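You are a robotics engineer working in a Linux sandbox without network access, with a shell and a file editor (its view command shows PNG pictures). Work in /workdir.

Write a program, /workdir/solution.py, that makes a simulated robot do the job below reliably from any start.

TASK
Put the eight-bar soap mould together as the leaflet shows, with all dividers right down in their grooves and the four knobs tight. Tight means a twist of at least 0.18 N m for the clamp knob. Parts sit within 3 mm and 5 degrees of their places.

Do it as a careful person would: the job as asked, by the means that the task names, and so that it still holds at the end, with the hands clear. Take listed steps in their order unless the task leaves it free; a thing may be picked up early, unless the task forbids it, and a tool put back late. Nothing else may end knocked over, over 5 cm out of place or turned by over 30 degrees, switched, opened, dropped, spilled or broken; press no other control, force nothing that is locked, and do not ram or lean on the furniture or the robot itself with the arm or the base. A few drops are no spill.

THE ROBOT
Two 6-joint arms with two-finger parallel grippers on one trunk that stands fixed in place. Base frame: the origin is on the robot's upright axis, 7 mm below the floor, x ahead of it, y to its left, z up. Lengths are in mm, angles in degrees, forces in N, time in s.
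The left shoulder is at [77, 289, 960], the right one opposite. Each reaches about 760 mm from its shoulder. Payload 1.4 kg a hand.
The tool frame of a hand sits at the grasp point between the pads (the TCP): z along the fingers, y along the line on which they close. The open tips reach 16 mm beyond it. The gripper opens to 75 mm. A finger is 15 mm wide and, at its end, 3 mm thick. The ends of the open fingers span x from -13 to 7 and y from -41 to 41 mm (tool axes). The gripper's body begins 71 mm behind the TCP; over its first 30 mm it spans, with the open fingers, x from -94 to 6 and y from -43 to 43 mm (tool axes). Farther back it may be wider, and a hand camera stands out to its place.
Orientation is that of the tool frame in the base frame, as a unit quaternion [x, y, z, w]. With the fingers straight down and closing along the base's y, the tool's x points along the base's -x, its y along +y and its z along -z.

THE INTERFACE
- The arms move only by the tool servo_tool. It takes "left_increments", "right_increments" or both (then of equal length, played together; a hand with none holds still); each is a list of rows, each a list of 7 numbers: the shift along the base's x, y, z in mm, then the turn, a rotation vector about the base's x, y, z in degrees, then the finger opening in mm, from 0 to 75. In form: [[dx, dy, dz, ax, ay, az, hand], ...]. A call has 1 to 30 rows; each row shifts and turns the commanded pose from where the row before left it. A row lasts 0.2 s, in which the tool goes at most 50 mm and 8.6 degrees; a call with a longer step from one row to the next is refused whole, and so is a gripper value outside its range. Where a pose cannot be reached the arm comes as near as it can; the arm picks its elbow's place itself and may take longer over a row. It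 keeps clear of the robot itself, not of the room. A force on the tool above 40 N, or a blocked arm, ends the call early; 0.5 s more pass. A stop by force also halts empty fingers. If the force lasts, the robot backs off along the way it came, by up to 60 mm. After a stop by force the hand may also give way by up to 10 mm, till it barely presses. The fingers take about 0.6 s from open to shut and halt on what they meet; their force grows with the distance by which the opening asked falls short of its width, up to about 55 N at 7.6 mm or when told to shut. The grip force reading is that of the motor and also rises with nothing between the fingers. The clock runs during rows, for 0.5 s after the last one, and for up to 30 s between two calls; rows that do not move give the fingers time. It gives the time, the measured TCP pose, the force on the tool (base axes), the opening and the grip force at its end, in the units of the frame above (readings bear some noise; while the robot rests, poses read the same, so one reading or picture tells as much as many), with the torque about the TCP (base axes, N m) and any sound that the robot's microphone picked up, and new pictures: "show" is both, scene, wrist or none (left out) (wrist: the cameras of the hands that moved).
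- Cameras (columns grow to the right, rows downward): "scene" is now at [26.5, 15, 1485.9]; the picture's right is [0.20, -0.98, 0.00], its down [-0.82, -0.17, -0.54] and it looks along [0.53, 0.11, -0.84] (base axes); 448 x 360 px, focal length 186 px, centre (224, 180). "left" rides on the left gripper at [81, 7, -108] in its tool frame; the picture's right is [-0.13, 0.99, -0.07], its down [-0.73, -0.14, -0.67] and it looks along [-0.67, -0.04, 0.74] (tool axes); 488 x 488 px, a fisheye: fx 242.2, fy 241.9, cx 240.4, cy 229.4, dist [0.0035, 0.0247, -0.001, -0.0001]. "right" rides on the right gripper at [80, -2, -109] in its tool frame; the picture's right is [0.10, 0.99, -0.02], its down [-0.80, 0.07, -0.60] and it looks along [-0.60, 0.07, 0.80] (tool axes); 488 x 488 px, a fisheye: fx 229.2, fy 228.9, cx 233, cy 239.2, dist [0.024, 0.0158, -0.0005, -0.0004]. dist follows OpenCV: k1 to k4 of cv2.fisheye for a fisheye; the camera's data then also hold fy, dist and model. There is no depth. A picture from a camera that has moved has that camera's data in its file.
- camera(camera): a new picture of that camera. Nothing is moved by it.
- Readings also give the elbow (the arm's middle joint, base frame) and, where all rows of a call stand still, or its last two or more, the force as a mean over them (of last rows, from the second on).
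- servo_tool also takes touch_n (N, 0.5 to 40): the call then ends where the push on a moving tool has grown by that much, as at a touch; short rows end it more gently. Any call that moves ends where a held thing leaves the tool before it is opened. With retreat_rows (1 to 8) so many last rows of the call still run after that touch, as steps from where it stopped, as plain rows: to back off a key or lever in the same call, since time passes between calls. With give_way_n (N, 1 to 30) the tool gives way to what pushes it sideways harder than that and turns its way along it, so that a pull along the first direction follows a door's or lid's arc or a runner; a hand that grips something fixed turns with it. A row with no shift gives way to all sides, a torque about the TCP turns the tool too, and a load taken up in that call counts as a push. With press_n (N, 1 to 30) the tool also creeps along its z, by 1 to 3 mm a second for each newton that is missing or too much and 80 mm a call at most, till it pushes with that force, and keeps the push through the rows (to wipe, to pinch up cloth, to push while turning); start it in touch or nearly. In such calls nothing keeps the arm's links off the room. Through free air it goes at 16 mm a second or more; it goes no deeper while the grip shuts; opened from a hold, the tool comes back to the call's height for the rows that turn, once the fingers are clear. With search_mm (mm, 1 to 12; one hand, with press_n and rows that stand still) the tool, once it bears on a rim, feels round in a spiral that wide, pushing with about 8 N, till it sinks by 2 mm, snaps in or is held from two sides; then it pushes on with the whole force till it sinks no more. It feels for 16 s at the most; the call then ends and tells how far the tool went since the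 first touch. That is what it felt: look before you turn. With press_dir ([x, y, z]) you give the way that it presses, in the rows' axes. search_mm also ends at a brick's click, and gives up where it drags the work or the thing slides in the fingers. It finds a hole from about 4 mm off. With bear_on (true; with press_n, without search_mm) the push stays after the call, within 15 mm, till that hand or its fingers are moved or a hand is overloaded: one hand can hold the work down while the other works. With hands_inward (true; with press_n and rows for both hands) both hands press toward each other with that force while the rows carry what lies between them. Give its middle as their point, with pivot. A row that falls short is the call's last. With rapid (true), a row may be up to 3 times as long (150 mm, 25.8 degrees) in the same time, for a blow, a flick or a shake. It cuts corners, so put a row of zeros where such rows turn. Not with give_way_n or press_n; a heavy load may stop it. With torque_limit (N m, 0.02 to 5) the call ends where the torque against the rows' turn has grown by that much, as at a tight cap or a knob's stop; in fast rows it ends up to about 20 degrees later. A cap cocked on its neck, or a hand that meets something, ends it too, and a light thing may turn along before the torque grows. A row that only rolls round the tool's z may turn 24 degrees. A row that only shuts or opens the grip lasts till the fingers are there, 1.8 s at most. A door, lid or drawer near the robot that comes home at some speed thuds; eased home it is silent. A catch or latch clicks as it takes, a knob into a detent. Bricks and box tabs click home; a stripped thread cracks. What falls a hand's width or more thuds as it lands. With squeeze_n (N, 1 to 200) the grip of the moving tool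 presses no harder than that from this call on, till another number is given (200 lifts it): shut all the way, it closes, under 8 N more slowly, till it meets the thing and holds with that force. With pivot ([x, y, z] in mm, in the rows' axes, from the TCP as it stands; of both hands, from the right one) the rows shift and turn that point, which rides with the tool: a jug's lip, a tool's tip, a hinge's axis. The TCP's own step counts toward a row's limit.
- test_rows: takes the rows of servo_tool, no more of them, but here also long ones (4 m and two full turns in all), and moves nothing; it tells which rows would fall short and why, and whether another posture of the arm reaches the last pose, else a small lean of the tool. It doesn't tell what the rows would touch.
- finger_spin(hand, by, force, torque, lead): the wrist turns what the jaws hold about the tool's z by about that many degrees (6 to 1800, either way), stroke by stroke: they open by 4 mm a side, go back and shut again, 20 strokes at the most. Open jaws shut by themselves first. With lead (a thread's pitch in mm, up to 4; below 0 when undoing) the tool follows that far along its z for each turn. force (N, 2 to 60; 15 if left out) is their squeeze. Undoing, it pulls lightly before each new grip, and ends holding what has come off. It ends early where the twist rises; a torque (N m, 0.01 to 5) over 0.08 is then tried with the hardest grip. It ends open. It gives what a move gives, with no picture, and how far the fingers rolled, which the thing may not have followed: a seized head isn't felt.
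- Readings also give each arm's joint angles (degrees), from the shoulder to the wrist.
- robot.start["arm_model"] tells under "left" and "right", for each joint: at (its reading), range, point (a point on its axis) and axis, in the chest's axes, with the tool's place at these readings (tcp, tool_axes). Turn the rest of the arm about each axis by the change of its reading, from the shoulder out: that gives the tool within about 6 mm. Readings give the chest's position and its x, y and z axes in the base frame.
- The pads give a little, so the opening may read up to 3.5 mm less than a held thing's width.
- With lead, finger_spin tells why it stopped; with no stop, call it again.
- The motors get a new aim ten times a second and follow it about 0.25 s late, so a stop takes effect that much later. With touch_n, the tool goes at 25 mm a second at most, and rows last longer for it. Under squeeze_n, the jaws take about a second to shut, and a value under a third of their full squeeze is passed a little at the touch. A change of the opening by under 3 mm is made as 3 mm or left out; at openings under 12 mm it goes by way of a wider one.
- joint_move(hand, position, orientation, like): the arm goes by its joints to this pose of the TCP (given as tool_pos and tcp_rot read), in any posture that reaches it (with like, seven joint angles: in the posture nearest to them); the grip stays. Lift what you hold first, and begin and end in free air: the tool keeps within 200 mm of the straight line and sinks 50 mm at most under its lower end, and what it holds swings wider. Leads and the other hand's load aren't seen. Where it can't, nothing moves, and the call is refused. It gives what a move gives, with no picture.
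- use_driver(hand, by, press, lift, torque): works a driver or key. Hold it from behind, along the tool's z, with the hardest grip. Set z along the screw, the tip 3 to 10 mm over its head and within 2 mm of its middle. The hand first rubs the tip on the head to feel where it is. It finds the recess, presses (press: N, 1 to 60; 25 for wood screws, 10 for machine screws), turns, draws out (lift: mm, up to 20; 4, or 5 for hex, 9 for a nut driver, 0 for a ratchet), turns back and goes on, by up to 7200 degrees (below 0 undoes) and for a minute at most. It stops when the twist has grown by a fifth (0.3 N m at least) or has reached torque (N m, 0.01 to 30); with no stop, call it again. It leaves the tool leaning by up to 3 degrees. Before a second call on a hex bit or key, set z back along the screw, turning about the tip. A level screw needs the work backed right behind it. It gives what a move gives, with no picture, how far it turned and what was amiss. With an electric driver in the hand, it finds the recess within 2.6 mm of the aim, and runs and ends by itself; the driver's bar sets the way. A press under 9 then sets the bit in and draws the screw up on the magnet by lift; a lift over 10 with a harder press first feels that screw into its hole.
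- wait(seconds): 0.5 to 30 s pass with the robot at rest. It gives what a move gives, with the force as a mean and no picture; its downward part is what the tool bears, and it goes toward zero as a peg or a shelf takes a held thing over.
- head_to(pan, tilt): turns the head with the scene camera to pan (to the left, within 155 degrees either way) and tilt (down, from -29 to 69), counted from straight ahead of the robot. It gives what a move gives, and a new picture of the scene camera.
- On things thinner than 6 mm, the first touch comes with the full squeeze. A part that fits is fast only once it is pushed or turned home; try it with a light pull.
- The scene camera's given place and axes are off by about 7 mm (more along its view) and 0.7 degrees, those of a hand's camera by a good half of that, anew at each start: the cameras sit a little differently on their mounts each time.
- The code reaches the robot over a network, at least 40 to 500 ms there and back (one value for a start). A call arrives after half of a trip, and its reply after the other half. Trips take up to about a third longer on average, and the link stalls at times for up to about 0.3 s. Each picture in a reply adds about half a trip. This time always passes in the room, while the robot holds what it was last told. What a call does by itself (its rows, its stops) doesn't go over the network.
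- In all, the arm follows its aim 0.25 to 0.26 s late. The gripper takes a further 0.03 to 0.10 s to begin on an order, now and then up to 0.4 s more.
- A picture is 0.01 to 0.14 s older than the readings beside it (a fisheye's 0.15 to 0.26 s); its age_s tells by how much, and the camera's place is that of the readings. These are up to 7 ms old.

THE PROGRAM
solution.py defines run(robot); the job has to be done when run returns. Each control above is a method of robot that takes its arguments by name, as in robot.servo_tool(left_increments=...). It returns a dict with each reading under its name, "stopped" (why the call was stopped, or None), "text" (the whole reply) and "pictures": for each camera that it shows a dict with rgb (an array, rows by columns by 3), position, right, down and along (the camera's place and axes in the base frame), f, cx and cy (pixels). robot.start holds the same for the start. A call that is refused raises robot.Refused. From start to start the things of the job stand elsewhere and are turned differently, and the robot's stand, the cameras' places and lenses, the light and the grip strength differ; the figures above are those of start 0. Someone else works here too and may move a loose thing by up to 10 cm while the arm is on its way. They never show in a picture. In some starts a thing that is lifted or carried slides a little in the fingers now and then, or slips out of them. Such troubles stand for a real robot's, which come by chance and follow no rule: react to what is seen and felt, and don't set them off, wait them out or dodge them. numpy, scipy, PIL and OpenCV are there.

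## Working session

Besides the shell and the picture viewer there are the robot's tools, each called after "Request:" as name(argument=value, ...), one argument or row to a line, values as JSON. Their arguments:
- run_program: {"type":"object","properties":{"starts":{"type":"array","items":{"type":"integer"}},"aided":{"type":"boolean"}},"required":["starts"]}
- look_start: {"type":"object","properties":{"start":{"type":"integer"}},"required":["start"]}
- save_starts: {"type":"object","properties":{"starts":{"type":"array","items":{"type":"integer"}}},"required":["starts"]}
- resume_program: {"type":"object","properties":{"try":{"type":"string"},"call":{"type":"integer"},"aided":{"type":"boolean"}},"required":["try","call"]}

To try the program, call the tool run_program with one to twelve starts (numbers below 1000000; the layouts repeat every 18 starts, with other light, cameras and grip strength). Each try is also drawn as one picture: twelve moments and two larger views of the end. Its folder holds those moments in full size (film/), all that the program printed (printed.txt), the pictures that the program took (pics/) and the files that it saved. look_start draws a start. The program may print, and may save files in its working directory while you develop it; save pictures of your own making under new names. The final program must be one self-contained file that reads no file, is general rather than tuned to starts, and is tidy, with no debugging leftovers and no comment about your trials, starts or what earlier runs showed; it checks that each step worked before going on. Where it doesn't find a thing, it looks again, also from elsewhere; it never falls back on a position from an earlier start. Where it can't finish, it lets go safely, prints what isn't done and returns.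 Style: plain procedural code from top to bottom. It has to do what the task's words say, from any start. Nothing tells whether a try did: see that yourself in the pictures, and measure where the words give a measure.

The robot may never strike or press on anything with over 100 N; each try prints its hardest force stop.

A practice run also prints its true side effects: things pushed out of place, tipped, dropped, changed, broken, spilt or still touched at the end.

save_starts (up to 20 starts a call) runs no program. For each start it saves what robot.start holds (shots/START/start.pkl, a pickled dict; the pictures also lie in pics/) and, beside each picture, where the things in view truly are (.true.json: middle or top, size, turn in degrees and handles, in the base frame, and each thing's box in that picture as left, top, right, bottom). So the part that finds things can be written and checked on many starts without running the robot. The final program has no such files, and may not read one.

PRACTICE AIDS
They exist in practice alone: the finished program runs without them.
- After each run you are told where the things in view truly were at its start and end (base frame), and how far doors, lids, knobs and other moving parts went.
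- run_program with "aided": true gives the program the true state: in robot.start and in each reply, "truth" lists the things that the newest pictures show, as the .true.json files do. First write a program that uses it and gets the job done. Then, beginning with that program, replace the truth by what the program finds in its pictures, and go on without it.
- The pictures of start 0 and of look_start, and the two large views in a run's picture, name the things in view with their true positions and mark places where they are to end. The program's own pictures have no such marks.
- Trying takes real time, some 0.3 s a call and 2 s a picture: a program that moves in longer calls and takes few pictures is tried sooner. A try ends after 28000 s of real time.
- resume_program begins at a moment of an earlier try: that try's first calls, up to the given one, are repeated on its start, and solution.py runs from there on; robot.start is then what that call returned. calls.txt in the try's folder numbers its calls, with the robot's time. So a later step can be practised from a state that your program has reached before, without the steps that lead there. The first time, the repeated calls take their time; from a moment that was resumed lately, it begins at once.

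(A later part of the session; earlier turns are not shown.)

```bash
cd /workdir && cat src/c_belief.py src/d_vision.py
```

```text
# ---------------------------------------------------------------- what the robot believes
# One Kalman filter holds the errors of both arms and all cameras, the kit's scale and each thing's pose.
# A thing's pose counts from its parent: the room (None), a hand or the base.

ARM_DOUBTS = {"offset": [2.2 * DEG] * 6,  # of the joints' zeros
              "sag": np.array([0, 0.12, 0.12, 0.5, 0.5, 0.3]) * DEG,  # per N m of gravity
              "play": [0.12 * DEG] * 6,  # toward the way that the joint last went
              "wobble": np.array([0.05, 0.06, 0.07, 0.12, 0.12, 0.12]) * DEG,  # anew in each posture
              "stand": [3.0] * 3,
              "mount": [3.5] * 3 + [0.5 * DEG] * 3,
              "lens": [1.2, 1.2, 0.004]}
DOUBTS = {(hand, key): value for hand in HANDS for key, value in ARM_DOUBTS.items()}
DOUBTS.update({("scene", "mount"): [6, 6, 10] + [0.7 * DEG] * 3, ("scene", "lens"): [1, 1, 0.004], "scale": [0.05]})
DOUBTS.update({name: [0.0] * 6 for names in NAMES.values() for name in names})
SLOT = {key: slice(end - len(value), end)
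        for (key, value), end in zip(DOUBTS.items(), itertools.accumulate(map(len, DOUBTS.values())))}
COV = np.diag(np.concatenate(list(DOUBTS.values())) ** 2)
MEAN = np.zeros(len(COV))


def scale():
    return 1 + MEAN[SLOT["scale"]][0]


def half_size(name):
    return SHAPE[BODY[name]["kind"]]["half"] * scale()


def bench():
    """Height of the bench top."""
    return place("base")[2, 3] - half_size("base")[2]


def joint_lines(hand, frames):
    """A point on each joint's axis, and that axis."""
    shoulder, elbow, knuckle, wrist = frames[:4]
    root = np.broadcast_to(pose(ARM[hand]["root"]), shoulder.shape)
    carriers = ((root, 2), (shoulder, 1), (elbow, 1), (knuckle, 1), (wrist, 0), (wrist, 2))
    return (np.stack([T[..., :3, 3] for T, _ in carriers], -2), np.stack([T[..., :3, i] for T, i in carriers], -2))


def gravity_torque(hand, q):
    """Torque of the links' weight on each joint, in N m."""
    frames = arm_frames(hand, q)
    points, axes = joint_lines(hand, frames)
    middles = np.concatenate([(points[..., :-1, :] + points[..., 1:, :]) / 2,
                              apply(frames[4], [(-44, 0, -100)])], -2)
    borne = np.triu(np.ones((6, 6))) * [0, 1.47, 1.0, 0.47, 0.4, 0.9]
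    moment = borne @ middles - borne.sum(1)[:, None] * points
    return np.sum(np.cross(moment, -0.00981 * UP) * axes, -1)


def joint_error(hand, q, way):
    """By how much the joints truly stand beyond their readings, near q and after going that way."""
    offset, sag, play, wobble = (MEAN[SLOT[hand, key]] for key in ("offset", "sag", "play", "wobble"))
    return offset + sag * gravity_torque(hand, q) + play * way + wobble


def joints(hand):
    """The true joint angles."""
    return ARM[hand]["read"] + joint_error(hand, ARM[hand]["read"], ARM[hand]["way"])


def true_frames(hand, q=None):
    stand = pose(MEAN[SLOT[hand, "stand"]])
    return [stand @ frame for frame in arm_frames(hand, joints(hand) if q is None else q)]


def tool(hand, q=None):
    """Where the tool truly is at the true joint angles q, or now."""
    return true_frames(hand, q)[-1]


def reach(hand, T):
    """True joint angles that bring the tool to T, and the room left to the joints' limits."""
    q, room = inverse(hand, pose(-MEAN[SLOT[hand, "stand"]]) @ T)
    return q, np.minimum(room + 2 * DEG, joint_room(hand, q - MEAN[SLOT[hand, "offset"]]))


def place(name):
    """Pose in the room of a thing, a hand or the room itself."""
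    if name is None:
        return np.eye(4)
    if name in HANDS:
        return tool(name)
    step = MEAN[SLOT[name]]
    return place(BODY[name]["parent"]) @ BODY[name]["pose"] @ pose(step[:3], step[3:])


def place_slope(name):
    """How that pose moves with each number in the filter."""
    if name is None:
        return np.zeros((6, len(MEAN)))
    if name not in HANDS:
        slope = place_slope(BODY[name]["parent"])
        slope[:, SLOT[name]] = adjoint(place(name))
        return slope
    slope = place_slope(None)
    points, axes = joint_lines(name, true_frames(name))
    joints = np.c_[np.cross(points, axes), axes].T
    factors = dict(offset=1, wobble=1, play=ARM[name]["way"], sag=gravity_torque(name, ARM[name]["read"]))
    for key, factor in factors.items():
        slope[:, SLOT[name, key]] = joints * factor
    slope[:3, SLOT[name, "stand"]] = np.eye(3)
    return slope


def forget(name):
    COV[SLOT[name], :] = COV[:, SLOT[name]] = MEAN[SLOT[name]] = 0
    BODY.pop(name, None)


def add_thing(name, kind, T, doubt):
    forget(name)
    BODY[name] = dict(kind=kind, parent=None, pose=T)
    loosen(name, doubt)


def loosen(name, doubt, frame=None):
    """Admit that a thing may have moved (mm and degrees) in the axes of frame, or in its own."""
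    carry = np.eye(6) if frame is None else adjoint(inv(place(name)) @ frame)
    spread = carry * (np.array(doubt) * [1, 1, 1, DEG, DEG, DEG])
    COV[SLOT[name], SLOT[name]] += spread @ spread.T


def attach(name, parent):
    """From now on the thing rides on parent."""
    T = place(name)
    change = np.eye(len(MEAN))
    change[SLOT[name]] = adjoint(inv(T)) @ (place_slope(name) - place_slope(parent))
    COV[:] = change @ COV @ change.T
    BODY[name]["parent"] = parent
    set_place(name, T)


def set_place(name, T):
    MEAN[SLOT[name]] = 0
    BODY[name]["pose"] = inv(place(BODY[name]["parent"])) @ T


def assume(name, T, parent, doubt):
    """Learn that a thing is at T, as seen from parent, to within doubt (mm and degrees; inf for not known)."""
    known = np.isfinite(doubt)
    now = place(name)
    slope = (adjoint(inv(now)) @ (place_slope(name) - place_slope(parent)))[known]
    noise = (np.array(doubt) * [1, 1, 1, DEG, DEG, DEG])[known]
    gain = np.linalg.solve(slope @ COV @ slope.T + np.diag(noise ** 2), slope @ COV).T
    MEAN[:] += gain @ gap(np.eye(4), inv(now) @ T)[known]
    COV[:] -= gain @ slope @ COV


def note_joints(hand, q):
    """Follow an arm to new readings: its play changes sides and its wobble is renewed."""
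    arm, slot = ARM[hand], SLOT[hand, "wobble"]
    step = q - arm["read"]
    arm["way"] = np.clip(arm["way"] + step / (np.abs(MEAN[SLOT[hand, "play"]]) + 0.03 * DEG), -1, 1)
    arm["read"] = q
    keep = np.exp(-(norm(step) + min(10 * norm(step), 3 * DEG)) / (25 * DEG))
    MEAN[slot] *= keep
    COV[slot, :] *= keep
    COV[:, slot] *= keep
    COV[slot, slot] += np.diag((1 - keep ** 2) * ARM_DOUBTS["wobble"] ** 2)


def family(name):
    """A thing and all that rides on it."""
    return [other for other, body in BODY.items() if name in (other, body["parent"])]


def arm_balls(hand, q=None, opening=None):
    """Middles and radii of the balls that fill a whole arm."""
    frames = true_frames(hand, q)
    middles, radii = hand_balls(ARM[hand]["width"] if opening is None else opening)
    limb, limb_radii = limb_balls(frames)
    return np.concatenate([apply(frames[-1], middles), limb], -2), np.r_[radii, limb_radii]
# ---------------------------------------------------------------- matching shapes to pictures

def picture_pose(picture):
    axes = np.c_[picture["right"], picture["down"], picture["along"]]
    return pose(picture["position"], Rotation.from_matrix(axes).as_rotvec())


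def make_view(camera, picture):
    """A picture, its colour slopes and where the arms were as it was taken."""
    smooth = cv2.GaussianBlur(np.asarray(picture["rgb"], np.float32), (0, 0), 0.6)
    view = dict(camera=camera, picture=picture, smooth=smooth,
                slopes=[cv2.Scharr(smooth, cv2.CV_32F, *order) / 32 for order in ((1, 0), (0, 1))])
    aim(view)
    free = np.zeros(smooth.shape[:2], np.uint8)
    free[3:-3, 3:-3] = 1
    for hand in HANDS:
        middles, radii = arm_balls(hand)
        local = apply(inv(view["pose"]), middles)
        ahead = (local[:, 2] > 0.1 * norm(local)) & (norm(local) > radii + 25)
        local, radii = local[ahead], radii[ahead] * 1.25 + (1.5 if hand == camera else 8)
        sizes = picture["f"] * radii / np.sqrt(local[:, 2] * norm(local))
        for pixel, size in zip(project(view, local), sizes):
            cv2.circle(free, tuple(int(u) for u in pixel), int(size + 2), 0, -1)
    view["free"] = free > 0
    return view


def aim(view):
    """Bring a fresh view's camera up to date with the filter."""
    camera = view["camera"]
    given = tool(camera) @ ARM[camera]["mount"] if camera in HANDS else picture_pose(view["picture"])
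    error = MEAN[SLOT[camera, "mount"]]
    view["pose"] = given @ pose(error[:3], error[3:])
    picture, lens = view["picture"], MEAN[SLOT[camera, "lens"]]
    view["centre"] = np.float32(lens[:2] + (picture["cx"], picture["cy"]))
    view["focal"] = np.float32((1 + lens[2]) * np.array([picture["f"], picture.get("fy", picture["f"])]))


def view_slope(view):
    slope = place_slope(view["camera"] if view["camera"] in HANDS else None)
    slope[:, SLOT[view["camera"], "mount"]] = adjoint(view["pose"])
    return slope


def project(view, local):
    """Pixels of points that are given in the camera's axes."""
    x, y, z = local[..., 0], local[..., 1], local[..., 2]
    if view["picture"].get("model") == "fisheye":
        k1, k2, k3, k4 = map(float, view["picture"]["dist"])
        radius = np.sqrt(x * x + y * y) + 1e-6
        angle = np.arctan2(radius, z)
        square = angle * angle
        factor = angle * (1 + square * (k1 + square * (k2 + square * (k3 + square * k4)))) / radius
    else:
        factor = 1 / np.maximum(z, 1)
    return np.stack([x * factor, y * factor], -1) * view["focal"] + view["centre"]


def in_picture(view, points):
    """Pixels of points in the room, and which of them the picture shows past the arms."""
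    local = apply(inv(view["pose"]), points)
    pixels = project(view, local)
    rows, columns = view["free"].shape
    free = view["free"][pixels[..., 1].clip(0, rows - 1).astype(int), pixels[..., 0].clip(0, columns - 1).astype(int)]
    return pixels, free & (local[..., 2] > 0.5 * norm(local))


def hidden(eye, points, kind, T):
    """Which points a thing hides from eye."""
    back = inv(T)
    start = apply(back, [eye])[0] / scale()
    ray = apply(back, points) / scale() - start + 1e-9
    boxes = SHAPE[kind]["boxes"] + np.array([[0.15], [-0.15]])
    if kind == "base" or "tray" in kind:
        boxes[:, 1, 2] -= 3
    low, high = ((boxes[:, i, None] - start) / ray for i in (0, 1))
    enter, leave = np.minimum(low, high).max(-1), np.maximum(low, high).min(-1)
    return ((enter < leave) & (enter < 1) & (leave > 0)).any(0)


def layout(without=()):
    return {name: (body["kind"], place(name)) for name, body in BODY.items() if name not in without}


def seen_edges(view, kind, T, others):
    """The edge samples that a view should show of a thing at T: points and directions in its own axes."""
    edges, eye = SHAPE[kind]["edges"], view["pose"][:3, 3]
    sight = edges[:, :3] * scale() - apply(inv(T), [eye])
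    across = np.cross(edges[:, 3:6], unit(sight))
    edges = np.c_[edges[:, :3] + unit(across) * edges[:, 6:], edges[:, 3:6]]
    length = 4 * norm(across) * view["focal"][0] / norm(sight)
    sparse = (np.arange(len(edges)) * 0.618) % 1 < length / 3
    edges = edges[sparse & in_picture(view, apply(T, edges[:, :3] * scale()))[1]]
    for other in [(kind, T), *others]:
        if len(edges):
            edges = edges[~hidden(eye, apply(T, edges[:, :3] * scale()), *other)]
    return edges


def in_room(edges, T):
    return np.c_[apply(T, edges[:, :3] * scale()), edges[:, 3:] @ T[:3, :3].T]


def edge_pixels(view, edges):
    """For edge samples in the room: pixels, normals in the picture, and pixels along them per mm."""
    local = apply(inv(view["pose"]), edges[:, :3])
    pixels = project(view, local)
    slope = np.stack([(project(view, local + 0.05 * axis) - pixels) / 0.05 for axis in view["pose"][:3, :3]], -1)
    along = unit(np.einsum("nij,nj->ni", slope, edges[:, 3:]))
    normals = np.c_[-along[:, 1], along[:, 0]]
    return pixels, normals, np.einsum("ni,nij->nj", normals, slope)


def nearest_edges(view, pixels, normals, radius=3.5):
    """Distance along each normal to the nearest edge in the picture, and how clear that edge is."""
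    steps = np.arange(-radius, radius + 0.01, 0.5)
    spots = np.float32(pixels[:, None] + steps[:, None] * normals[:, None])
    gx, gy = (cv2.remap(slope, spots, None, cv2.INTER_CUBIC) for slope in view["slopes"])
    nx, ny = normals.T[:, :, None, None]
    across, along = norm(gx * nx + gy * ny), norm(gx * ny - gy * nx)
    peaks = ((across >= ndimage.maximum_filter1d(across, 3)) & (across > 0.4 * ndimage.maximum_filter1d(across, 9))
             & (across > 2.2 * along) & (across > 3.5))
    peaks[:, [0, -1]] = False
    k = np.argmin(np.where(peaks, np.abs(steps), 99), 1).clip(1, len(steps) - 2)
    i = np.arange(len(k))
    before, top, after = across[i, k - 1], across[i, k], across[i, k + 1]
    fine = np.clip(0.5 * (before - after) / (before - 2 * top + after - 1e-9), -0.5, 0.5)
    return steps[k] + 0.5 * fine, peaks[i, k] * top / (top + 10)


def backed(view, edges):
    """Which edge samples in the room lie on an edge in the picture."""
    if not len(edges):
        return np.zeros(0, bool)
    pixels, normals, slope = edge_pixels(view, edges)
    miss, clear = nearest_edges(view, pixels, normals)
    return (clear > 0) & (np.abs(miss) < 0.6 + 0.25 * norm(slope))


def edge_maps(view):
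    """The picture's edges sorted into twelve directions, at full, half and quarter size."""
    if "maps" not in view:
        gx, gy = view["slopes"]
        xx, yy, xy = (np.einsum("ijk,ijk->ij", a, b) for a, b in ((gx, gx), (gy, gy), (gx, gy)))
        angle, strength = np.arctan2(2 * xy, xx - yy) / 2, np.sqrt(np.hypot(xx - yy, 2 * xy))
        rows, columns = np.indices(angle.shape, np.float32)
        ridge = view["free"] & (strength > 3.5)
        for side in (-1, 1):
            ridge &= strength >= cv2.remap(strength, columns + side * np.cos(angle), rows + side * np.sin(angle),
                                           cv2.INTER_LINEAR)
        apart = np.abs((angle[ridge, None] * 12 / np.pi - np.arange(12) + 6) % 12 - 6)
        layers = np.zeros(angle.shape + (12,), np.float32)
        layers[ridge] = np.clip(1.7 - apart, 0, 1) * (strength / (strength + 12))[ridge, None]
        view["maps"] = []
        for _ in range(3):
            near = cv2.GaussianBlur(layers, (0, 0), 0.9)
            view["maps"].append(np.float16(3 * (near - cv2.blur(near, (11, 11)))))
            layers = 2 * cv2.pyrDown(layers)
    return view["maps"]


def best_step(sightings, middle, spread, tries=1200):
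    """The step about middle, drawn from spread (6 by n), that best lays edge samples on their views' edges."""
    prepared, widest = [], 0
    for view, edges in sightings:
        edges = edges[RNG.permutation(len(edges))[:max(150, 450 // len(sightings))]]
        _, normals, slope = edge_pixels(view, edges)
        arms = edges[:, :3] - middle
        widest = max(widest, np.percentile(norm(np.c_[slope, np.cross(arms, slope)] @ spread), 80))
        layer = np.round(np.arctan2(normals[:, 1], normals[:, 0]) * 12 / np.pi).astype(int) % 12
        prepared.append((view, np.float32(arms), layer))

    def merit(draws, level):
        steps = draws @ spread.T
        turns = Rotation.from_rotvec(steps[:, 3:]).as_matrix()
        total = 0
        for view, arms, layer in prepared:
            back, chart = inv(view["pose"]), edge_maps(view)[level]
            local = (np.float32(back[:3, :3] @ turns).reshape(-1, 3) @ arms.T).reshape(len(steps), 3, -1)
            local += np.float32(apply(back, middle + steps[:, :3]))[..., None]
            pixels = (project(view, local.transpose(0, 2, 1)) / 2 ** level + 0.5).astype(np.int32)
            index = pixels[..., 1].clip(0, len(chart) - 1) * chart.shape[1] + pixels[..., 0].clip(0, chart.shape[1] - 1)
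            total = total + chart.ravel()[index * 12 + layer].sum(1, dtype=np.float32)
        return total / sum(len(arms) for _, arms, _ in prepared) - 0.002 * np.sum(draws ** 2, 1)

    levels = [2, 2, 1, 1, 1, 0, 0, 0, 0] if widest > 8 else [1, 1, 0, 0, 0, 0] if widest > 2.5 else [0, 0, 0, 0]
    size = spread.shape[1]
    draws = RNG.normal(size=(tries, size)) * np.linspace(0, 2, tries)[:, None] ** 0.5
    for age, level in enumerate(levels):
        best = draws[np.argsort(-merit(draws, level))[:20]]
        a, b, c = best[RNG.integers(0, 20, (3, tries // 3))]
        draws = a + (b - c) * RNG.uniform(0, 0.7, (len(a), 1)) + RNG.normal(size=a.shape) * 0.12 * 0.7 ** age
        draws += RNG.normal(size=a.shape) * (RNG.random(a.shape) < 0.06)
        draws = np.vstack([best, draws])
    return spread @ draws[0]


def relative_slope(view, name, middle):
    """How a thing moves against the camera, as a step about middle, with each number in the filter."""
    return adjoint(pose(-middle)) @ (place_slope(name) - view_slope(view))


def blur_of(view, slope, edges):
    """By how many pixels edge samples in the room may be off, given their slope."""
    pull = edge_pixels(view, edges)[2]
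    rows = np.c_[pull, np.cross(edges[:, :3], pull)]
    return np.sqrt(np.percentile(np.sum(rows @ (slope @ COV @ slope.T) * rows, 1), 95))


def snap(view, name, edges):
    """Search widely for the edge samples that move with a thing, and shift the belief to the best place."""
    middle = edges[:, :3].mean(0)
    slope = relative_slope(view, name, middle)
    units = np.array([1, 1, 1, 100, 100, 100])
    doubt = slope @ COV @ slope.T + np.diag(1e-4 / units ** 2)
    sizes, ways = np.linalg.eigh(doubt * np.outer(units, units))
    step = best_step([(view, edges)], middle, ways * np.sqrt(sizes.clip(0)) / units[:, None])
    wanted = inv(view["pose"]) @ nudge(pose(middle), step) @ pose(-middle) @ place(name)
    for _ in range(3):
        rest = pose(-middle) @ view["pose"] @ wanted @ inv(place(name)) @ pose(middle)
        MEAN[:] += COV @ slope.T @ np.linalg.solve(doubt, gap(np.eye(4), rest))
        aim(view)


def visible_things(view, names):
    """The edge samples in view of each of those things that shows at all."""
    things, found = layout(), {}
    for name in names:
        others = [thing for other, thing in things.items() if other != name]
        edges = seen_edges(view, *things[name], others)
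        if len(edges) >= 12:
            found[name] = edges
    return found


def settle(view, things):
    """Shift the belief till the things' edge samples lie on the nearest edges; gives the new covariance."""
    prior, after = view["prior"], COV
    for widths in ((1.5, 1.0, 0.7), (0.6, 0.4)):
        terms, camera = [], view_slope(view)
        for name, local in things.items():
            T = place(name)
            edges = in_room(local, T)
            pixels, normals, pull = edge_pixels(view, edges)
            miss, clear = nearest_edges(view, pixels, normals)
            rows = np.c_[pull, np.cross(edges[:, :3], pull), np.sum(pull * (local[:, :3] @ T[:3, :3].T), 1),
                         normals, np.sum(normals * (pixels - view["centre"]), 1)]
            slope = np.vstack([place_slope(name) - camera, np.zeros((4, len(MEAN)))])
            slope[6, SLOT["scale"]] = 1
            slope[7:, SLOT[view["camera"], "lens"]] = np.eye(3)
            noise = np.hypot(0.8, (1.5 if "tray" in name else 0.5) * norm(pull))
            terms.append((rows / noise[:, None], slope, miss / noise, clear))
        start = MEAN.copy()
        for width in widths:
            firmness, force = np.zeros_like(COV), np.zeros_like(MEAN)
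            for rows, slope, miss, clear in terms:
                weight = clear / (1 + ((miss - rows @ (slope @ (MEAN - start))) / width) ** 2) ** 1.5
                firmness += slope.T @ (rows.T * weight @ rows) @ slope
                force += slope.T @ (rows.T @ (weight * (miss + rows @ (slope @ (start - prior)))))
            after = np.linalg.solve(np.eye(len(MEAN)) + COV @ firmness, COV)
            MEAN[:] = prior + after @ force
        aim(view)
    return (after + after.T) / 2


def match(view, names, leader, least):
    """Fit things that move with leader to a fresh view; the fit is kept if that share of their edges is backed."""
    view["prior"] = MEAN.copy()
    things = visible_things(view, names)
    if things:
        edges = np.vstack([in_room(local, place(name)) for name, local in things.items()])
        if blur_of(view, place_slope(leader) - view_slope(view), edges) > 0.8:
            snap(view, leader, edges)
            things = visible_things(view, names)
    if things:
        after = settle(view, things)
        hits = {name: backed(view, in_room(local, place(name))) for name, local in things.items()}
        view["backing"].update({name: (hit.mean(), len(hit)) for name, hit in hits.items()})
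        if np.concatenate(list(hits.values())).mean() >= least:
            COV[:] = after
            return True
    MEAN[:] = view["prior"]
    aim(view)
    return False


def study(view, least=0.4):
    """Learn from a fresh view: first from the things whose places are well known, then from each of the others."""
    view["backing"] = {}
    things = visible_things(view, [name for name in BODY if name != "leaflet"])
    leaders = [name for name in BODY if BODY[name]["parent"] != "base" and set(family(name)) & set(things)]
    leaders.sort(key=lambda name: -sum(len(things.get(member, ())) for member in family(name)))
    standing = [name for name in leaders if BODY[name]["parent"] is None]
    edges = {name: np.vstack([in_room(things[member], place(member)) for member in family(name) if member in things])
             for name in standing}
    slopes = {name: place_slope(name) for name in standing}
    groups = [[anchor] + [name for name in standing if name != anchor
                          and blur_of(view, slopes[name] - slopes[anchor], edges[name]) < 1.2]
              for anchor in standing[:3]]
    steady = max(groups, key=lambda group: sum(len(edges[name]) for name in group), default=[])
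    if steady and not match(view, [member for name in steady for member in family(name)], steady[0], least):
        steady = []
    for name in leaders:
        if name not in steady and sum(len(things.get(member, ())) for member in family(name)) >= 25:
            match(view, family(name), name, least)
    return view
```

```bash
cd /workdir && cat src/e_motion.py src/f_find.py
```

```text
# ---------------------------------------------------------------- keeping clear

def solids(without=()):
    """Boxes to keep clear of: the pose that leads into each one's axes, and its two corners."""
    found = [(np.eye(4), np.array([(-2000, -2000, 0), (2000, 2000, bench() if "base" in BODY else 800)])),
             (np.eye(4), np.array([(-300, -380, 850), (130, 380, 905)])),
             (np.eye(4), np.array([(-300, -60, 0), (70, 60, 1600)]))]
    for kind, T in layout(without).values():
        extra = np.array([[-12], [12]]) * (kind == "leaflet")
        found += [(inv(T), box * scale() + extra) for box in SHAPE[kind]["solids"]]
    return found


def clearance(middles, radii, boxes, most=40.0):
    """Least gap between the boxes and each set of balls (..., n, 3), counted up to most."""
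    points = middles.reshape(-1, 3)
    radii = np.broadcast_to(radii, middles.shape[:-1]).ravel()
    gaps, floor = np.full(len(points), most), points[:, 2] - radii - most
    for back, (low, high) in boxes:
        rise = back[:3, 2]
        near = np.flatnonzero(floor < np.maximum(rise * low, rise * high).sum() - rise @ back[:3, 3])
        beyond = np.abs(apply(back, points[near]) - (low + high) / 2) - (high - low) / 2
        inside = np.minimum(np.maximum(np.maximum(beyond[:, 0], beyond[:, 1]), beyond[:, 2]), 0)
        beyond = np.maximum(beyond, 0)
        gaps[near] = np.minimum(gaps[near], np.sqrt(np.einsum("ij,ij->i", beyond, beyond)) + inside - radii[near])
    return gaps.reshape(middles.shape[:-1]).min(-1)


def ball_gap(middles, radii, other_middles, other_radii):
    """Least gap between each set of balls (..., n, 3) and one other set."""
    square = (np.sum(middles ** 2, -1)[..., None] + np.sum(other_middles ** 2, -1) - 2 * middles @ other_middles.T)
    return ((np.sqrt(np.abs(square)) - other_radii).min(-1) - radii).min(-1)


def thing_balls(name):
    """Middles, in its own axes, and radii of balls that fill a thing."""
    half = half_size(name)
    radius = min(half.min(), 6.0)
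    rows = [np.linspace(radius - h, h - radius, 1 + int(np.ceil((h - radius) / 4))) for h in half]
    middles = np.array(list(itertools.product(*rows)))
    return middles, np.full(len(middles), radius)


def load_of(hand):
    return next((name for name, body in BODY.items() if body["parent"] == hand), None)


def path_clearance(hand, path):
    """Least gap of an arm and its load to all else, in each posture."""
    middles, radii = arm_balls(hand, path, max(ARM[hand]["width"], ARM[hand]["opening"]))
    middles, radii = np.delete(middles, np.s_[-13:-10], -2), np.delete(radii, np.s_[-13:-10])
    load = load_of(hand)
    if load:
        carried, carried_radii = thing_balls(load)
        middles = np.concatenate([middles, apply(tool(hand, path) @ inv(tool(hand)) @ place(load), carried)], -2)
        radii = np.r_[radii, carried_radii]
    return np.minimum(clearance(middles, radii, solids([load])), ball_gap(middles, radii, *arm_balls(OTHER[hand])) - 10)


# ---------------------------------------------------------------- moving
# The joints stick: each one trails its command by a lag that is learnt for both directions and added to it.

FIRST_LAG = np.array([[-0.35, -1.4, -0.7, -0.7, -0.6, -0.5], [0.35, 0.8, 0.7, 0.7, 0.6, 0.5]]) * DEG
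STIFFNESS = np.array([80, 80, 80, 11, 11, 11.0])  # N m a radian


def read_joints(hand, reply):
    return inverse(hand, pose(reply[f"{hand}_tool_pos"], Rotation.from_quat(reply[f"{hand}_tcp_rot"]).as_rotvec()))[0]


def wake(robot):
    ROBOT.update(robot=robot, reply=robot.start)
    for hand, arm in ARM.items():
        read_arm_build(hand, robot.start)
        q, width = read_joints(hand, robot.start), robot.start[f"{hand}_grip_width"]
        arm.update(read=q, command=q, sent=forward(hand, q), way=np.zeros(6), lag=FIRST_LAG.copy(),
                   droop=FIRST_LAG.mean(0), width=width, opening=min(width, 75.0),
                   mount=inv(forward(hand, q)) @ picture_pose(robot.start["pictures"][hand]))


def order(control, **arguments):
    """Call one of the robot's controls and take in its readings."""
    reply = ROBOT["reply"] = getattr(ROBOT["robot"], control)(**arguments)
    for hand in HANDS:
        note_joints(hand, read_joints(hand, reply))
        ARM[hand]["width"] = reply[f"{hand}_grip_width"]
    return reply


def send(hand, commands, **options):
    """Run through joint commands, one a row. Tells whether all of them ran."""
    arm, rows = ARM[hand], []
    units = np.array([1, 1, 1, DEG, DEG, DEG])
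    for command in commands:
        step = gap(arm["sent"], forward(hand, command)) / units
        parts = 1 + int(max(norm(step[:3]) / 48, norm(step[3:]) / 8.4))
        step = np.round(step / parts, 1)
        rows += [[*map(float, step), float(arm["opening"])]] * parts
        arm.update(command=command, sent=nudge(arm["sent"], step * parts * units))
    for first in range(0, len(rows), 30):
        reply = order("servo_tool", **{f"{hand}_increments": rows[first:first + 30]}, **options)
        if reply["stopped"] or "out of reach" in reply["text"]:
            arm.update(command=arm["read"], sent=forward(hand, arm["read"]))
            return False
    return True


def bend_for(hand, q, force):
    """By how much the commands must lead the joints for the tool to push with that force."""
    frames = arm_frames(hand, q)
    points, axes = joint_lines(hand, frames)
    return np.cross(axes, frames[-1][..., None, :3, 3] - points) @ np.asarray(force, float) / 1000 / STIFFNESS


def follow(hand, path, extra=0.0, **options):
    """Go through true joint angles, one set a row, and come to rest. extra is added to the commands."""
    arm = ARM[hand]
    last, way = joints(hand), arm["way"]
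    lead = np.clip(arm["command"] - arm["read"], *arm["lag"])
    commands = []
    for q in path:
        moving, rising = np.abs(q - last) > 0.12 * DEG, q > last
        moving |= (q - last) * way > 0
        way = np.where(moving, np.where(rising, 1, -1), way)
        lead = np.where(moving, np.where(rising, arm["lag"][1], arm["lag"][0]), lead)
        last = np.where(moving, q, last)
        commands.append(last - joint_error(hand, last - MEAN[SLOT[hand, "offset"]], way) + lead)
    commands = np.array(commands) + extra
    return send(hand, [*commands, commands[-1]], **options)


def tremble(hand, path, sizes, extra=0.0):
    """Go through true joint angles with a tremor, of these sizes against the lag, that keeps the joints free."""
    arm = ARM[hand]
    swing = np.diff(FIRST_LAG, axis=0)[0] / 2 * [RNG.choice((-1, 1)), 1, -1, 1, RNG.choice((-1, 1)), 1]
    middle = path - joint_error(hand, path - MEAN[SLOT[hand, "offset"]], 0) + arm["droop"] + extra
    done = send(hand, [*(middle + np.outer(sizes * (-1.0) ** np.arange(len(path)), swing)), middle[-1]])
    arm["way"] = np.zeros(6)
    slot = SLOT[hand, "wobble"]
    COV[slot, slot] += np.diag(0.25 * MEAN[SLOT[hand, "play"]] ** 2)
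    return done


def ease_to(hand, T):
    """Bring the tool to a pose close by with a fading tremor, and learn from what is left."""
    q = postures(hand, [T])
    tremble(hand, np.repeat(q, 10, 0), np.linspace(1.8, 0.4, 10))
    ARM[hand]["droop"] += 0.6 * np.clip(q[0] - joints(hand), -DEG, DEG)


def learn_lag(hand, step):
    """After a free move that ended with this step of the joints."""
    arm = ARM[hand]
    for joint in np.flatnonzero(np.abs(step) > 0.4 * DEG):
        side = int(step[joint] > 0)
        miss = arm["command"][joint] - arm["read"][joint] - arm["lag"][side, joint]
        arm["lag"][side, joint] += 0.3 * np.clip(miss, -0.5 * DEG, 0.5 * DEG)


def eased(rows):
    """Shares of the way for a move that would take so many rows at full speed, with a soft start and stop."""
    speeds = np.ones(int(rows) + 3)
    speeds[:2] *= (0.25, 0.7)
    speeds[-3:] *= (0.75, 0.4, 0.12)
    return np.cumsum(speeds) / speeds.sum()


def postures(hand, poses):
    """Joint angles for tool poses, kept within the joints' limits."""
    limits = ARM[hand]["limits"] + MEAN[SLOT[hand, "offset"]][:, None]
    q, room = reach(hand, np.array(poses))
    if room.min() < -3 * DEG:
        raise Trouble("the arm does not reach that far")
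    return np.clip(q, limits[:, 0] + 1.3 * DEG, limits[:, 1] - 1.3 * DEG)


def glide(hand, T, speed=15.0, free=True):
    """Move the tool along a straight line, by speed mm a row."""
    start = tool(hand)
    step = gap(start, T)
    shares = eased(max(norm(step[:3]), 200 * norm(step[3:])) / speed)
    path = postures(hand, [nudge(start, step * share) for share in shares])
    done = follow(hand, path)
    if done and free:
        learn_lag(hand, path[-1] - path[-3])
    return done


def lift(hand, height, speed=12.0):
    """Go straight up by height, or as far as the arm can."""
    start = tool(hand)
    heights = np.linspace(0, height, 12)[1:]
    within = np.cumprod(reach(hand, np.array([shift(z=h) @ start for h in heights]))[1] > -DEG).sum()
    return glide(hand, shift(z=heights[max(within - 1, 0)]) @ start, speed)


def sweep(hand, a, b):
    """Rows that a move by the joints takes at full speed."""
    poses = forward(hand, np.linspace(a, b, 5))
    steps = np.array([gap(*pair) for pair in zip(poses, poses[1:])])
    return 4 * max(norm(steps[:, :3]).max() / 42, norm(steps[:, 3:]).max() / (7.8 * DEG))


def route(hand, goal):
    """Postures by which the arm gets to goal with the best gap to everything."""
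    start = joints(hand)
    limits = ARM[hand]["limits"] + MEAN[SLOT[hand, "offset"]][:, None]
    ends = path_clearance(hand, np.array([start, goal]))
    rise = np.array([0, -1, 0.3, 0.3, 0, 0]) * DEG
    detours = [[]] + [via for k in (6, 12, 20, 30)
                      for via in ([(start + goal) / 2 + k * rise], [start + k * rise, goal + k * rise])]
    detours += [[end + RNG.uniform(0, 35) * rise + RNG.normal(size=6) * 15 * DEG for end in (start, goal)]
                for _ in range(40)]
    best = (-np.inf, None)
    for detour in detours:
        stops = [start, *(np.clip(q, limits[:, 0] + 4 * DEG, limits[:, 1] - 4 * DEG) for q in detour), goal]
        path = np.vstack([np.linspace(a, b, 3 + int(3 * sweep(hand, a, b))) for a, b in zip(stops, stops[1:])])
        wanted = np.minimum(22, np.minimum(ends[0] + 60 * norm(path - start), ends[1] + 60 * norm(path - goal)) - 2)
        spare = (path_clearance(hand, path) - wanted).min()
        if spare > best[0]:
            best = (spare, stops)
        if spare >= 0:
            break
    if best[0] < -12:
        raise Trouble("there is no clear way for the arm")
    return best[1]


def travel(hand, goal):
    """Go by the joints to a posture, round whatever is in the way."""
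    stops = route(hand, goal)
    for a, b in zip(stops, stops[1:]):
        if not follow(hand, a + np.outer(eased(sweep(hand, a, b)), b - a)):
            raise Trouble("the arm was stopped on its way")


def park(hand):
    goal = reach(hand, hand_pose((245, 470 * SIGN[hand], 990), 30 * DEG * SIGN[hand], 10 * DEG))[0]
    if np.abs(goal - joints(hand)).max() > 8 * DEG:
        travel(hand, goal)


def trim(hand, T, within, span=15.0, tries=3):
    """Correct the tool till points span mm ahead and behind are level with T's to within so many mm."""
    probes = [(-span, 0, 20), (span, 0, 20)]
    for attempt in range(tries + 1):
        miss = norm((apply(tool(hand), probes) - apply(T, probes)) * [1, 1, 0.4]).max()
        if miss < within or attempt == tries:
            return miss
        ease_to(hand, T)


def set_fingers(hand, opening, **options):
    ARM[hand]["opening"] = float(np.clip(opening, 0, 75))
    send(hand, [ARM[hand]["command"]] * 3, **options)


def look(camera):
    """Take a picture and learn from it."""
    return study(make_view(camera, ROBOT["robot"].camera(camera=camera)["pictures"][camera]))
# ---------------------------------------------------------------- finding things

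def look_from(hand, target, offset, twist=0.0):
    """Look at target from about that offset, with the hand twisted by about that much against its arm."""
    spread = np.linspace(0, 1, 500)
    eyes = target + offset + RNG.normal(size=(500, 3)) * 130 * spread[:, None]
    out = eyes - ARM[hand]["root"]
    slips = RNG.normal(size=500) * spread
    yaws = np.arctan2(out[:, 1], out[:, 0]) + twist + slips
    z = unit(target - eyes)
    y = unit(np.cross(np.c_[np.cos(yaws), np.sin(yaws), 0 * yaws], z))
    poses = np.tile(np.eye(4), (500, 1, 1))
    poses[:, :3] = np.stack([np.cross(y, z), y, z, eyes], -1)
    poses = poses @ spin(1, (10 + RNG.normal(size=500) * 6 * spread) * DEG) @ pose(-ARM[hand]["mount"][:3, 3])
    q, room = reach(hand, poses)
    ranked = np.argsort(norm(eyes - target - offset) + 60 * np.abs(slips))
    q = q[ranked][room[ranked] > 6 * DEG][:60]
    q = q[path_clearance(hand, q) > 25] if len(q) else q
    if not len(q):
        return None
    if not load_of(hand):
        ARM[hand]["opening"] = 75.0
    travel(hand, q[0])
    return look(hand)
```

```bash
cd /workdir && cat src/g_plan.py src/h_skills.py
```

```text
# ---------------------------------------------------------------- choosing hands and grips

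def make_seats():
    """Where each part belongs on the base, in the leaflet's order."""
    def seat(x, y, z, degrees):
        return pose((x, y, z), (0, 0, degrees * DEG))

    return {"side": [seat(0, -90, 32.5, 0), seat(0, 90, 32.5, 180)],
            "end board": [seat(113.4, 0, 32.5, 90), seat(-113.4, 0, 32.5, -90)],
            "long divider": [seat(0, 0, 32.2, 0)],
            "cross divider": [seat(x, 0, 32.2, 90) for x in (-54.7, 0, 54.7)],
            "bar": [seat(x, 0, 60, 90) for x in (-128.6, 128.6)],
            "knob": [seat(x, y, 74, 0) for x, y, _ in STUDS]}


SEATS = make_seats()
ENTRY = {"side": 69, "end board": 45, "long divider": 45, "cross divider": 45, "bar": 24, "knob": 14}  # over the seat
WEIGHT = {"side": 1.4, "end board": 0.6, "long divider": 0.4, "cross divider": 0.3, "bar": 0.9, "knob": 0.1}  # about N


def seat_pose(seat, base=None):
    scaled = seat.copy()
    scaled[:3, 3] *= scale()
    return (place("base") if base is None else base) @ scaled


def twins(kind):
    """The turns that leave a part looking the same."""
    if kind == "knob":
        return spin(2, np.arange(24) * 15 * DEG)
    axes = {"side": [1], "end board": [1], "bar": [0, 1, 2]}.get(kind, [2])
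    return np.array([np.eye(4)] + [spin(axis, np.pi) for axis in axes])


def grips(name, all_faces):
    """Tool poses in a part's axes from which it can be held, and how awkward each one is."""
    kind, half = BODY[name]["kind"], half_size(name)
    faces = [0, 180] if kind == "knob" else [0, 180, 90, -90]
    poses, costs = [], []
    for roll in faces if all_faces else faces[:1]:
        height = half[1 if roll % 180 else 2]
        deepest = min(26 * scale(), 2 * height - (4 if kind == "knob" else 1))
        depths = [deepest, 15] if deepest > 20 else [deepest]
        places = [0] if kind == "knob" else np.linspace(-0.75, 0.75, 11) * half[0]
        for depth, x, yaw, lean in itertools.product(depths, places, (0, np.pi), np.arange(-16, 41, 8) * DEG):
            tips = 16 * np.cos(lean) + max(6 * np.sin(lean), -4 * np.sin(lean))
            poses.append(spin(0, roll * DEG) @ hand_pose((x, 0, height - depth + tips), yaw, lean))
            costs.append((WEIGHT[kind] * x / 45) ** 2 + abs(x) / 100 + lean ** 2 + 1.5 * (depth < deepest))
    return np.array(poses), np.array(costs)


def grip_width(name, grip):
    if BODY[name]["kind"] == "knob":
        return np.full(grip.shape[:-2], 2 * half_size(name)[0])
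    return 2 * half_size(name)[np.argmax(np.abs(grip[..., :3, 1]), -1)]


def strain(hand, poses, rise=0.0):
    """How near the joints come to their limits at these tool poses and rise mm above them; inf: out of reach."""
    room = np.minimum(reach(hand, poses)[1], reach(hand, shift(z=rise) @ poses)[1]) / DEG
    return np.where(room > 3, (np.maximum(14 - room, 0) / 8) ** 2, np.inf)


def finger_room(poses, openings, boxes):
    """Least gap between the boxes and a hand at each pose and opening."""
    middles = HAND_BALLS[:, :3] + np.multiply.outer(openings / 2, np.outer(HAND_BALLS[:, 4], (0, 1, 0)))
    radii = HAND_BALLS[:, 3] + np.clip(HAND_BALLS[:, 3] - 8, 0, 4)
    return clearance(apply(poses, middles), radii, boxes, 6.0)


def access(hand, name, spots, held, rise, slack=4.0):
    """Cost of each grip on the part at each spot, coming from above with slack mm beside each finger."""
    poses = spots[:, None] @ held
    cost = np.where(poses[..., 2, 2] < -0.7, strain(hand, poses, rise), np.inf)
    able = np.isfinite(cost)
    if able.any():
        openings = np.broadcast_to(grip_width(name, held), able.shape)[able] + 2 * slack
        boxes = solids([name])
        room = finger_room(shift(z=3) @ poses[able], openings, boxes)
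        cost[able] += np.where(room > -3.5, 0.3 * np.maximum(3 - room, 0) ** 2, np.inf)
    return cost


def resting_spots(name):
    """Poses on the mould at which a part may be stood down for a new grip."""
    kind = BODY[name]["kind"]
    if "divider" in kind:
        return np.zeros((0, 4, 4))
    floor = {"bar": 55, "knob": 65}.get(kind, LINER[2])
    across = (-128.6, 128.6) if kind == "knob" else (-55, 0, 55)
    spots = np.array([seat_pose(pose((x, y, floor + SHAPE[kind]["half"][2]), (0, 0, yaw * DEG)))
                      for x in across for y in (-35, 35) for yaw in range(0, 360, 20)])
    middles, radii = thing_balls(name)
    return spots[clearance(apply(shift(z=8) @ spots, middles), radii, solids([name])) > 6]


def meeting_spots(all_faces):
    """Poses over the mould at which a part may pass from hand to hand."""
    rolls = range(0, 360, 45) if all_faces else [0]
    return np.array([shift(x, y, bench() + z) @ spin(2, yaw * DEG) @ spin(0, roll * DEG)
                     for x, y, z in ((350, 0, 170), (420, 0, 170), (380, 70, 170), (380, -70, 170), (370, 0, 240))
                     for yaw in range(0, 360, 30) for roll in rolls])


def hands_apart(name, held):
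    """For each pair of grips, the gap between two hands that hold the part so."""
    bulk = HAND_BALLS[HAND_BALLS[:, 3] > 12, :4]
    bulk = np.vstack([bulk[np.abs(bulk[:, 1]) != 10], [(0, 0, 8, 12), (-10, 0, -12, 20), (-15, 0, -40, 28),
                                                       (-45, 0, -45, 28), (-72, 0, -58, 24)]])
    middles = np.float32(apply(held, bulk[:, :3]))
    radii = np.float32(bulk[:, 3])
    return np.array([ball_gap(middles, radii, one, radii) for one in middles])


def seating_cost(hand, name, goals, held):
    """Cost of putting a part in its seat, for each of its twin poses there and each grip."""
    kind = BODY[name]["kind"]
    cost = access(hand, name, goals, held, ENTRY[kind] * scale() + 14, 5.0)
    if kind == "knob":
        for side in (-1, 1):
            cost += strain(hand, (goals @ spin(2, side * 35 * DEG))[:, None] @ held)
    return cost


def next_step(name, seat):
    """The next thing to do to get a part to a seat, with the cost of the whole way."""
    kind, holder = BODY[name]["kind"], BODY[name]["parent"]
    now = place(name) @ twins(kind)
    upward = tool(holder)[:3, 2] * -1 if holder in HANDS else UP
    set_place(name, now[np.argmax(now[:, :3, 2] @ upward - 1e-3 * np.arange(len(now)))])
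    all_faces = place(name)[:3, 2] @ upward < 0.5
    held, awkward = grips(name, all_faces)
    if holder in HANDS:
        held, awkward = np.concatenate([held, [inv(place(name)) @ tool(holder)]]), np.r_[awkward, 50]
    goals = seat_pose(seat) @ twins(kind)
    starts = place(name) @ (twins(kind) if kind == "knob" else np.eye(4)[None])
    taking = {hand: access(hand, name, starts, held, 50) + awkward for hand in HANDS if holder not in HANDS}

    to_go, steps = {}, {}
    for hand in HANDS:
        cost = seating_cost(hand, name, goals, held)
        to_go[hand], steps[hand] = cost.min(0), [dict(do="seat", spot=goals[i]) for i in cost.argmin(0)]

    def first_step():
        if holder in HANDS:
            return dict(steps[holder][-1], hand=holder, cost=to_go[holder][-1])
        hand = min(HANDS, key=lambda h: (taking[h] + to_go[h]).min())
        total = taking[hand] + to_go[hand]
        i, j = np.unravel_index(total.argmin(), total.shape)
        return dict(do="take", hand=hand, grip=inv(place(name)) @ starts[i] @ held[j], cost=total[i, j],
                    then=steps[hand][j])

    def improve(hand, cost, step_for):
        for j in np.flatnonzero(cost < to_go[hand]):
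            to_go[hand][j], steps[hand][j] = cost[j], step_for(j)

    if first_step()["cost"] < 6:
        return first_step()
    rests, meetings = resting_spots(name), meeting_spots(all_faces)
    resting = {hand: access(hand, name, rests, held, 70) for hand in HANDS}
    meeting = {hand: strain(hand, meetings[:, None] @ held) + strain(hand, meetings[:, None] @ held @ shift(z=-45))
               for hand in HANDS}
    apart = hands_apart(name, held)
    crowding = np.where(apart > 10, (np.maximum(25 - apart, 0) / 10) ** 2, np.inf)
    for _ in range(3):
        for hand in HANDS:
            if len(rests):
                onward = np.min([(resting[h] + awkward + to_go[h]).min(1) for h in HANDS], 0)
                cost = resting[hand] + onward[:, None] + 5
                improve(hand, cost.min(0), lambda j: dict(do="rest", spot=rests[cost[:, j].argmin()]))
            for spot, mine, theirs in zip(meetings, meeting[hand], meeting[OTHER[hand]] + awkward + to_go[OTHER[hand]]):
                able = np.flatnonzero(np.isfinite(theirs))
                if len(able) and np.isfinite(mine).any():
                    cost = crowding[:, able] + theirs[able]
                    improve(hand, mine + cost.min(1) + 5,
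                            lambda j: dict(do="pass", spot=spot, grip=held[able[cost[j].argmin()]]))
    return first_step()
# ---------------------------------------------------------------- taking and putting

def hover(hand, T, height):
    """Travel to a pose that far over T, or as high over it as the arm gets."""
    q, room = reach(hand, np.array([shift(z=h) @ T for h in np.linspace(height, 0, 10)]))
    if room.max() < DEG:
        raise Trouble("the arm does not reach that far")
    travel(hand, q[np.argmax(room >= min(room.max(), 3 * DEG))])


def shut_on(hand, name):
    """Close the fingers on a part; it then lies square between them."""
    width = float(grip_width(name, inv(place(name)) @ tool(hand)))
    set_fingers(hand, 0)
    set_fingers(hand, 0)
    if not max(width - 4.5, 1.0) < ARM[hand]["width"] < width + 2.5:
        raise Trouble(f"the fingers did not close on the {name}")
    attach(name, hand)
    loosen(name, [1.5, 4, 1.5, 4, 2, 4], tool(hand))
    square_up(hand, name)


def square_up(hand, name):
    T = BODY[name]["pose"] @ pose(MEAN[SLOT[name]][:3], MEAN[SLOT[name]][3:])
    if BODY[name]["kind"] == "knob":
        T = T @ spin(2, np.arctan2(-T[1, 0], T[1, 1]))
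        set_place(name, tool(hand) @ T)
    axis = np.argmax(np.abs(T[1, :3]))
    square = pose(turn=np.cross(T[:3, axis] * np.sign(T[1, axis]), (0, 1, 0))) @ T
    square[1, 3] = 0
    doubt = np.array([np.inf] * 3 + [0.7] * 3)
    doubt[axis], doubt[3 + axis] = 0.7, np.inf
    assume(name, tool(hand) @ square, hand, doubt)


def take(name, hand, grip):
    park(OTHER[hand])
    ARM[hand]["opening"] = 75.0
    hover(hand, place(name) @ grip, 75)
    loosen(name, [3, 3, 2, 1, 0.5, 1.5])
    look(hand)
    T, width = place(name) @ grip, float(grip_width(name, grip))
    slacks = np.array([8.0, 6, 5, 4, 3, 2])
    room = finger_room(np.tile(shift(z=5) @ T, (6, 1, 1)), width + 2 * slacks, solids([name]))
    ARM[hand]["opening"] = width + 2 * slacks[np.argmax(np.minimum(room, slacks))]
    above = max(apply(place(name), thing_balls(name)[0])[:, 2]) + 28 - T[2, 3]
    glide(hand, shift(z=above) @ T)
    look(hand)
    T = place(name) @ grip
    trim(hand, shift(z=above - 2) @ T, 1.5)
    glide(hand, T, 5)
    trim(hand, T, 1.2, tries=1)
    shut_on(hand, name)
    lift(hand, 60)
    look(hand)


def tool_for(hand, name, T):
    """The tool pose that brings a held part to T."""
    return T @ inv(place(name)) @ tool(hand)


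def let_go(hand, name, parent):
    attach(name, parent)
    set_fingers(hand, max(ARM[hand]["width"] + 10, 13))
    loosen(name, [1.5, 1.5, 2, 2, 1, 1])
    loosen("base", [1.5, 1.5, 0, 0, 0, 0.5])
    lift(hand, 55)
    set_fingers(hand, 75)
    look(hand)


def rest(hand, name, spot):
    hover(hand, tool_for(hand, name, spot), 95)
    loosen(name, [2, 0.2, 2, 0.2, 2, 0.2], tool(hand))
    look(hand)
    glide(hand, tool_for(hand, name, shift(z=10) @ spot))
    glide(hand, tool_for(hand, name, shift(z=-2.5) @ spot), 3, free=False)
    let_go(hand, name, None)


def line_up(hand, name, goal, within):
    """Bring a held part to goal(), by the pictures."""
    ends = half_size(name) * [(-1, 0, -1), (1, 0, -1)]
    for attempt in range(5):
        ease_to(hand, tool_for(hand, name, goal()))
        if attempt % 2 == 0:
            look(hand)
        print('   trim', gap(np.eye(4), inv(goal()) @ place(name)) / [1, 1, 1, DEG, DEG, DEG])
        if norm((apply(place(name), ends) - apply(goal(), ends)) * [1, 1, 0.4]).max() < within:
            break


def feel_down(hand, name, T, top, bottom, size, tremor, force=0.0, rows=29):
    """Lower a held part from top to bottom mm over T, trembling and circling by up to size mm."""
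    k = np.arange(1, rows + 1)
    swell = size * np.minimum(k / (0.7 * rows), 1) * np.minimum((rows - k) / 3, 1)
    twist = np.sin(k * 0.95) * 0.6 / max(half_size(name)[0], 80)
    steps = np.c_[0.7 * np.sin(k * 0.55), np.cos(k * 0.55), 0 * k, 0 * k, 0 * k, twist] * swell[:, None]
    grip = inv(place(name)) @ tool(hand)
    path = postures(hand, [shift(z=z) @ T @ pose(step[:3], step[3:]) @ grip
                           for z, step in zip(np.linspace(top, bottom, rows), steps)])
    push = bend_for(hand, path, -force * UP) * np.minimum(2 * k / rows, 1)[:, None]
    tremble(hand, path, tremor * np.minimum((rows + 1 - k) / 4, 1), push)


def seat_part(hand, name, spot):
    on_base, entry = inv(place("base")) @ spot, ENTRY[BODY[name]["kind"]] * scale()

    def over(height):
        return shift(z=height) @ place("base") @ on_base

    def height(s=''):
        print('   at', s, gap(np.eye(4), inv(over(0)) @ place(name)) / [1, 1, 1, DEG, DEG, DEG], 'entry %.1f' % entry, ROBOT['reply'][hand + '_force'])
        return place(name)[2, 3] - over(0)[2, 3]

    hover(hand, tool_for(hand, name, over(entry + 12)), 35)
    loosen(name, [2, 0.2, 2, 0.2, 2, 0.2], tool(hand))
    look(hand)
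    for attempt in range(5):
        glide(hand, tool_for(hand, name, over(entry + 8)), 8)
        loosen(name, [0.2, 0.1, 0.2, 0.1, 0.6, 0.1], tool(hand))
        line_up(hand, name, lambda: over(entry + 6), 1.3)
        if BODY[name]["kind"] == "knob":
            return screw_on(hand, name, over, height)
        tremor = RNG.choice([1.0, 1.4, 1.8])
        feel_down(hand, name, over(entry), 3, -9, 2.0, tremor)
        if height(f'enter{attempt} {tremor}') < entry - 4:
            break
        loosen(name, [1, 0.2, 1, 0.2, 2, 0.2], tool(hand))
    else:
        raise Trouble("no entry")
    feel_down(hand, name, over(0), entry - 9, -3, 0.5, 1.2, rows=int(6 + entry / 4))
    for force in (4, 8, 14):
        now = height('down')
        if now < 1.2:
            break
        feel_down(hand, name, over(0), now, 0, 1.0, 1.2, force, rows=12)
    height('end')
    follow(hand, [joints(hand)])
    loosen(name, [1, 0.3, 1, 0.5, 2, 0.5], tool(hand))
    let_go(hand, name, "base")
    height('free')
```

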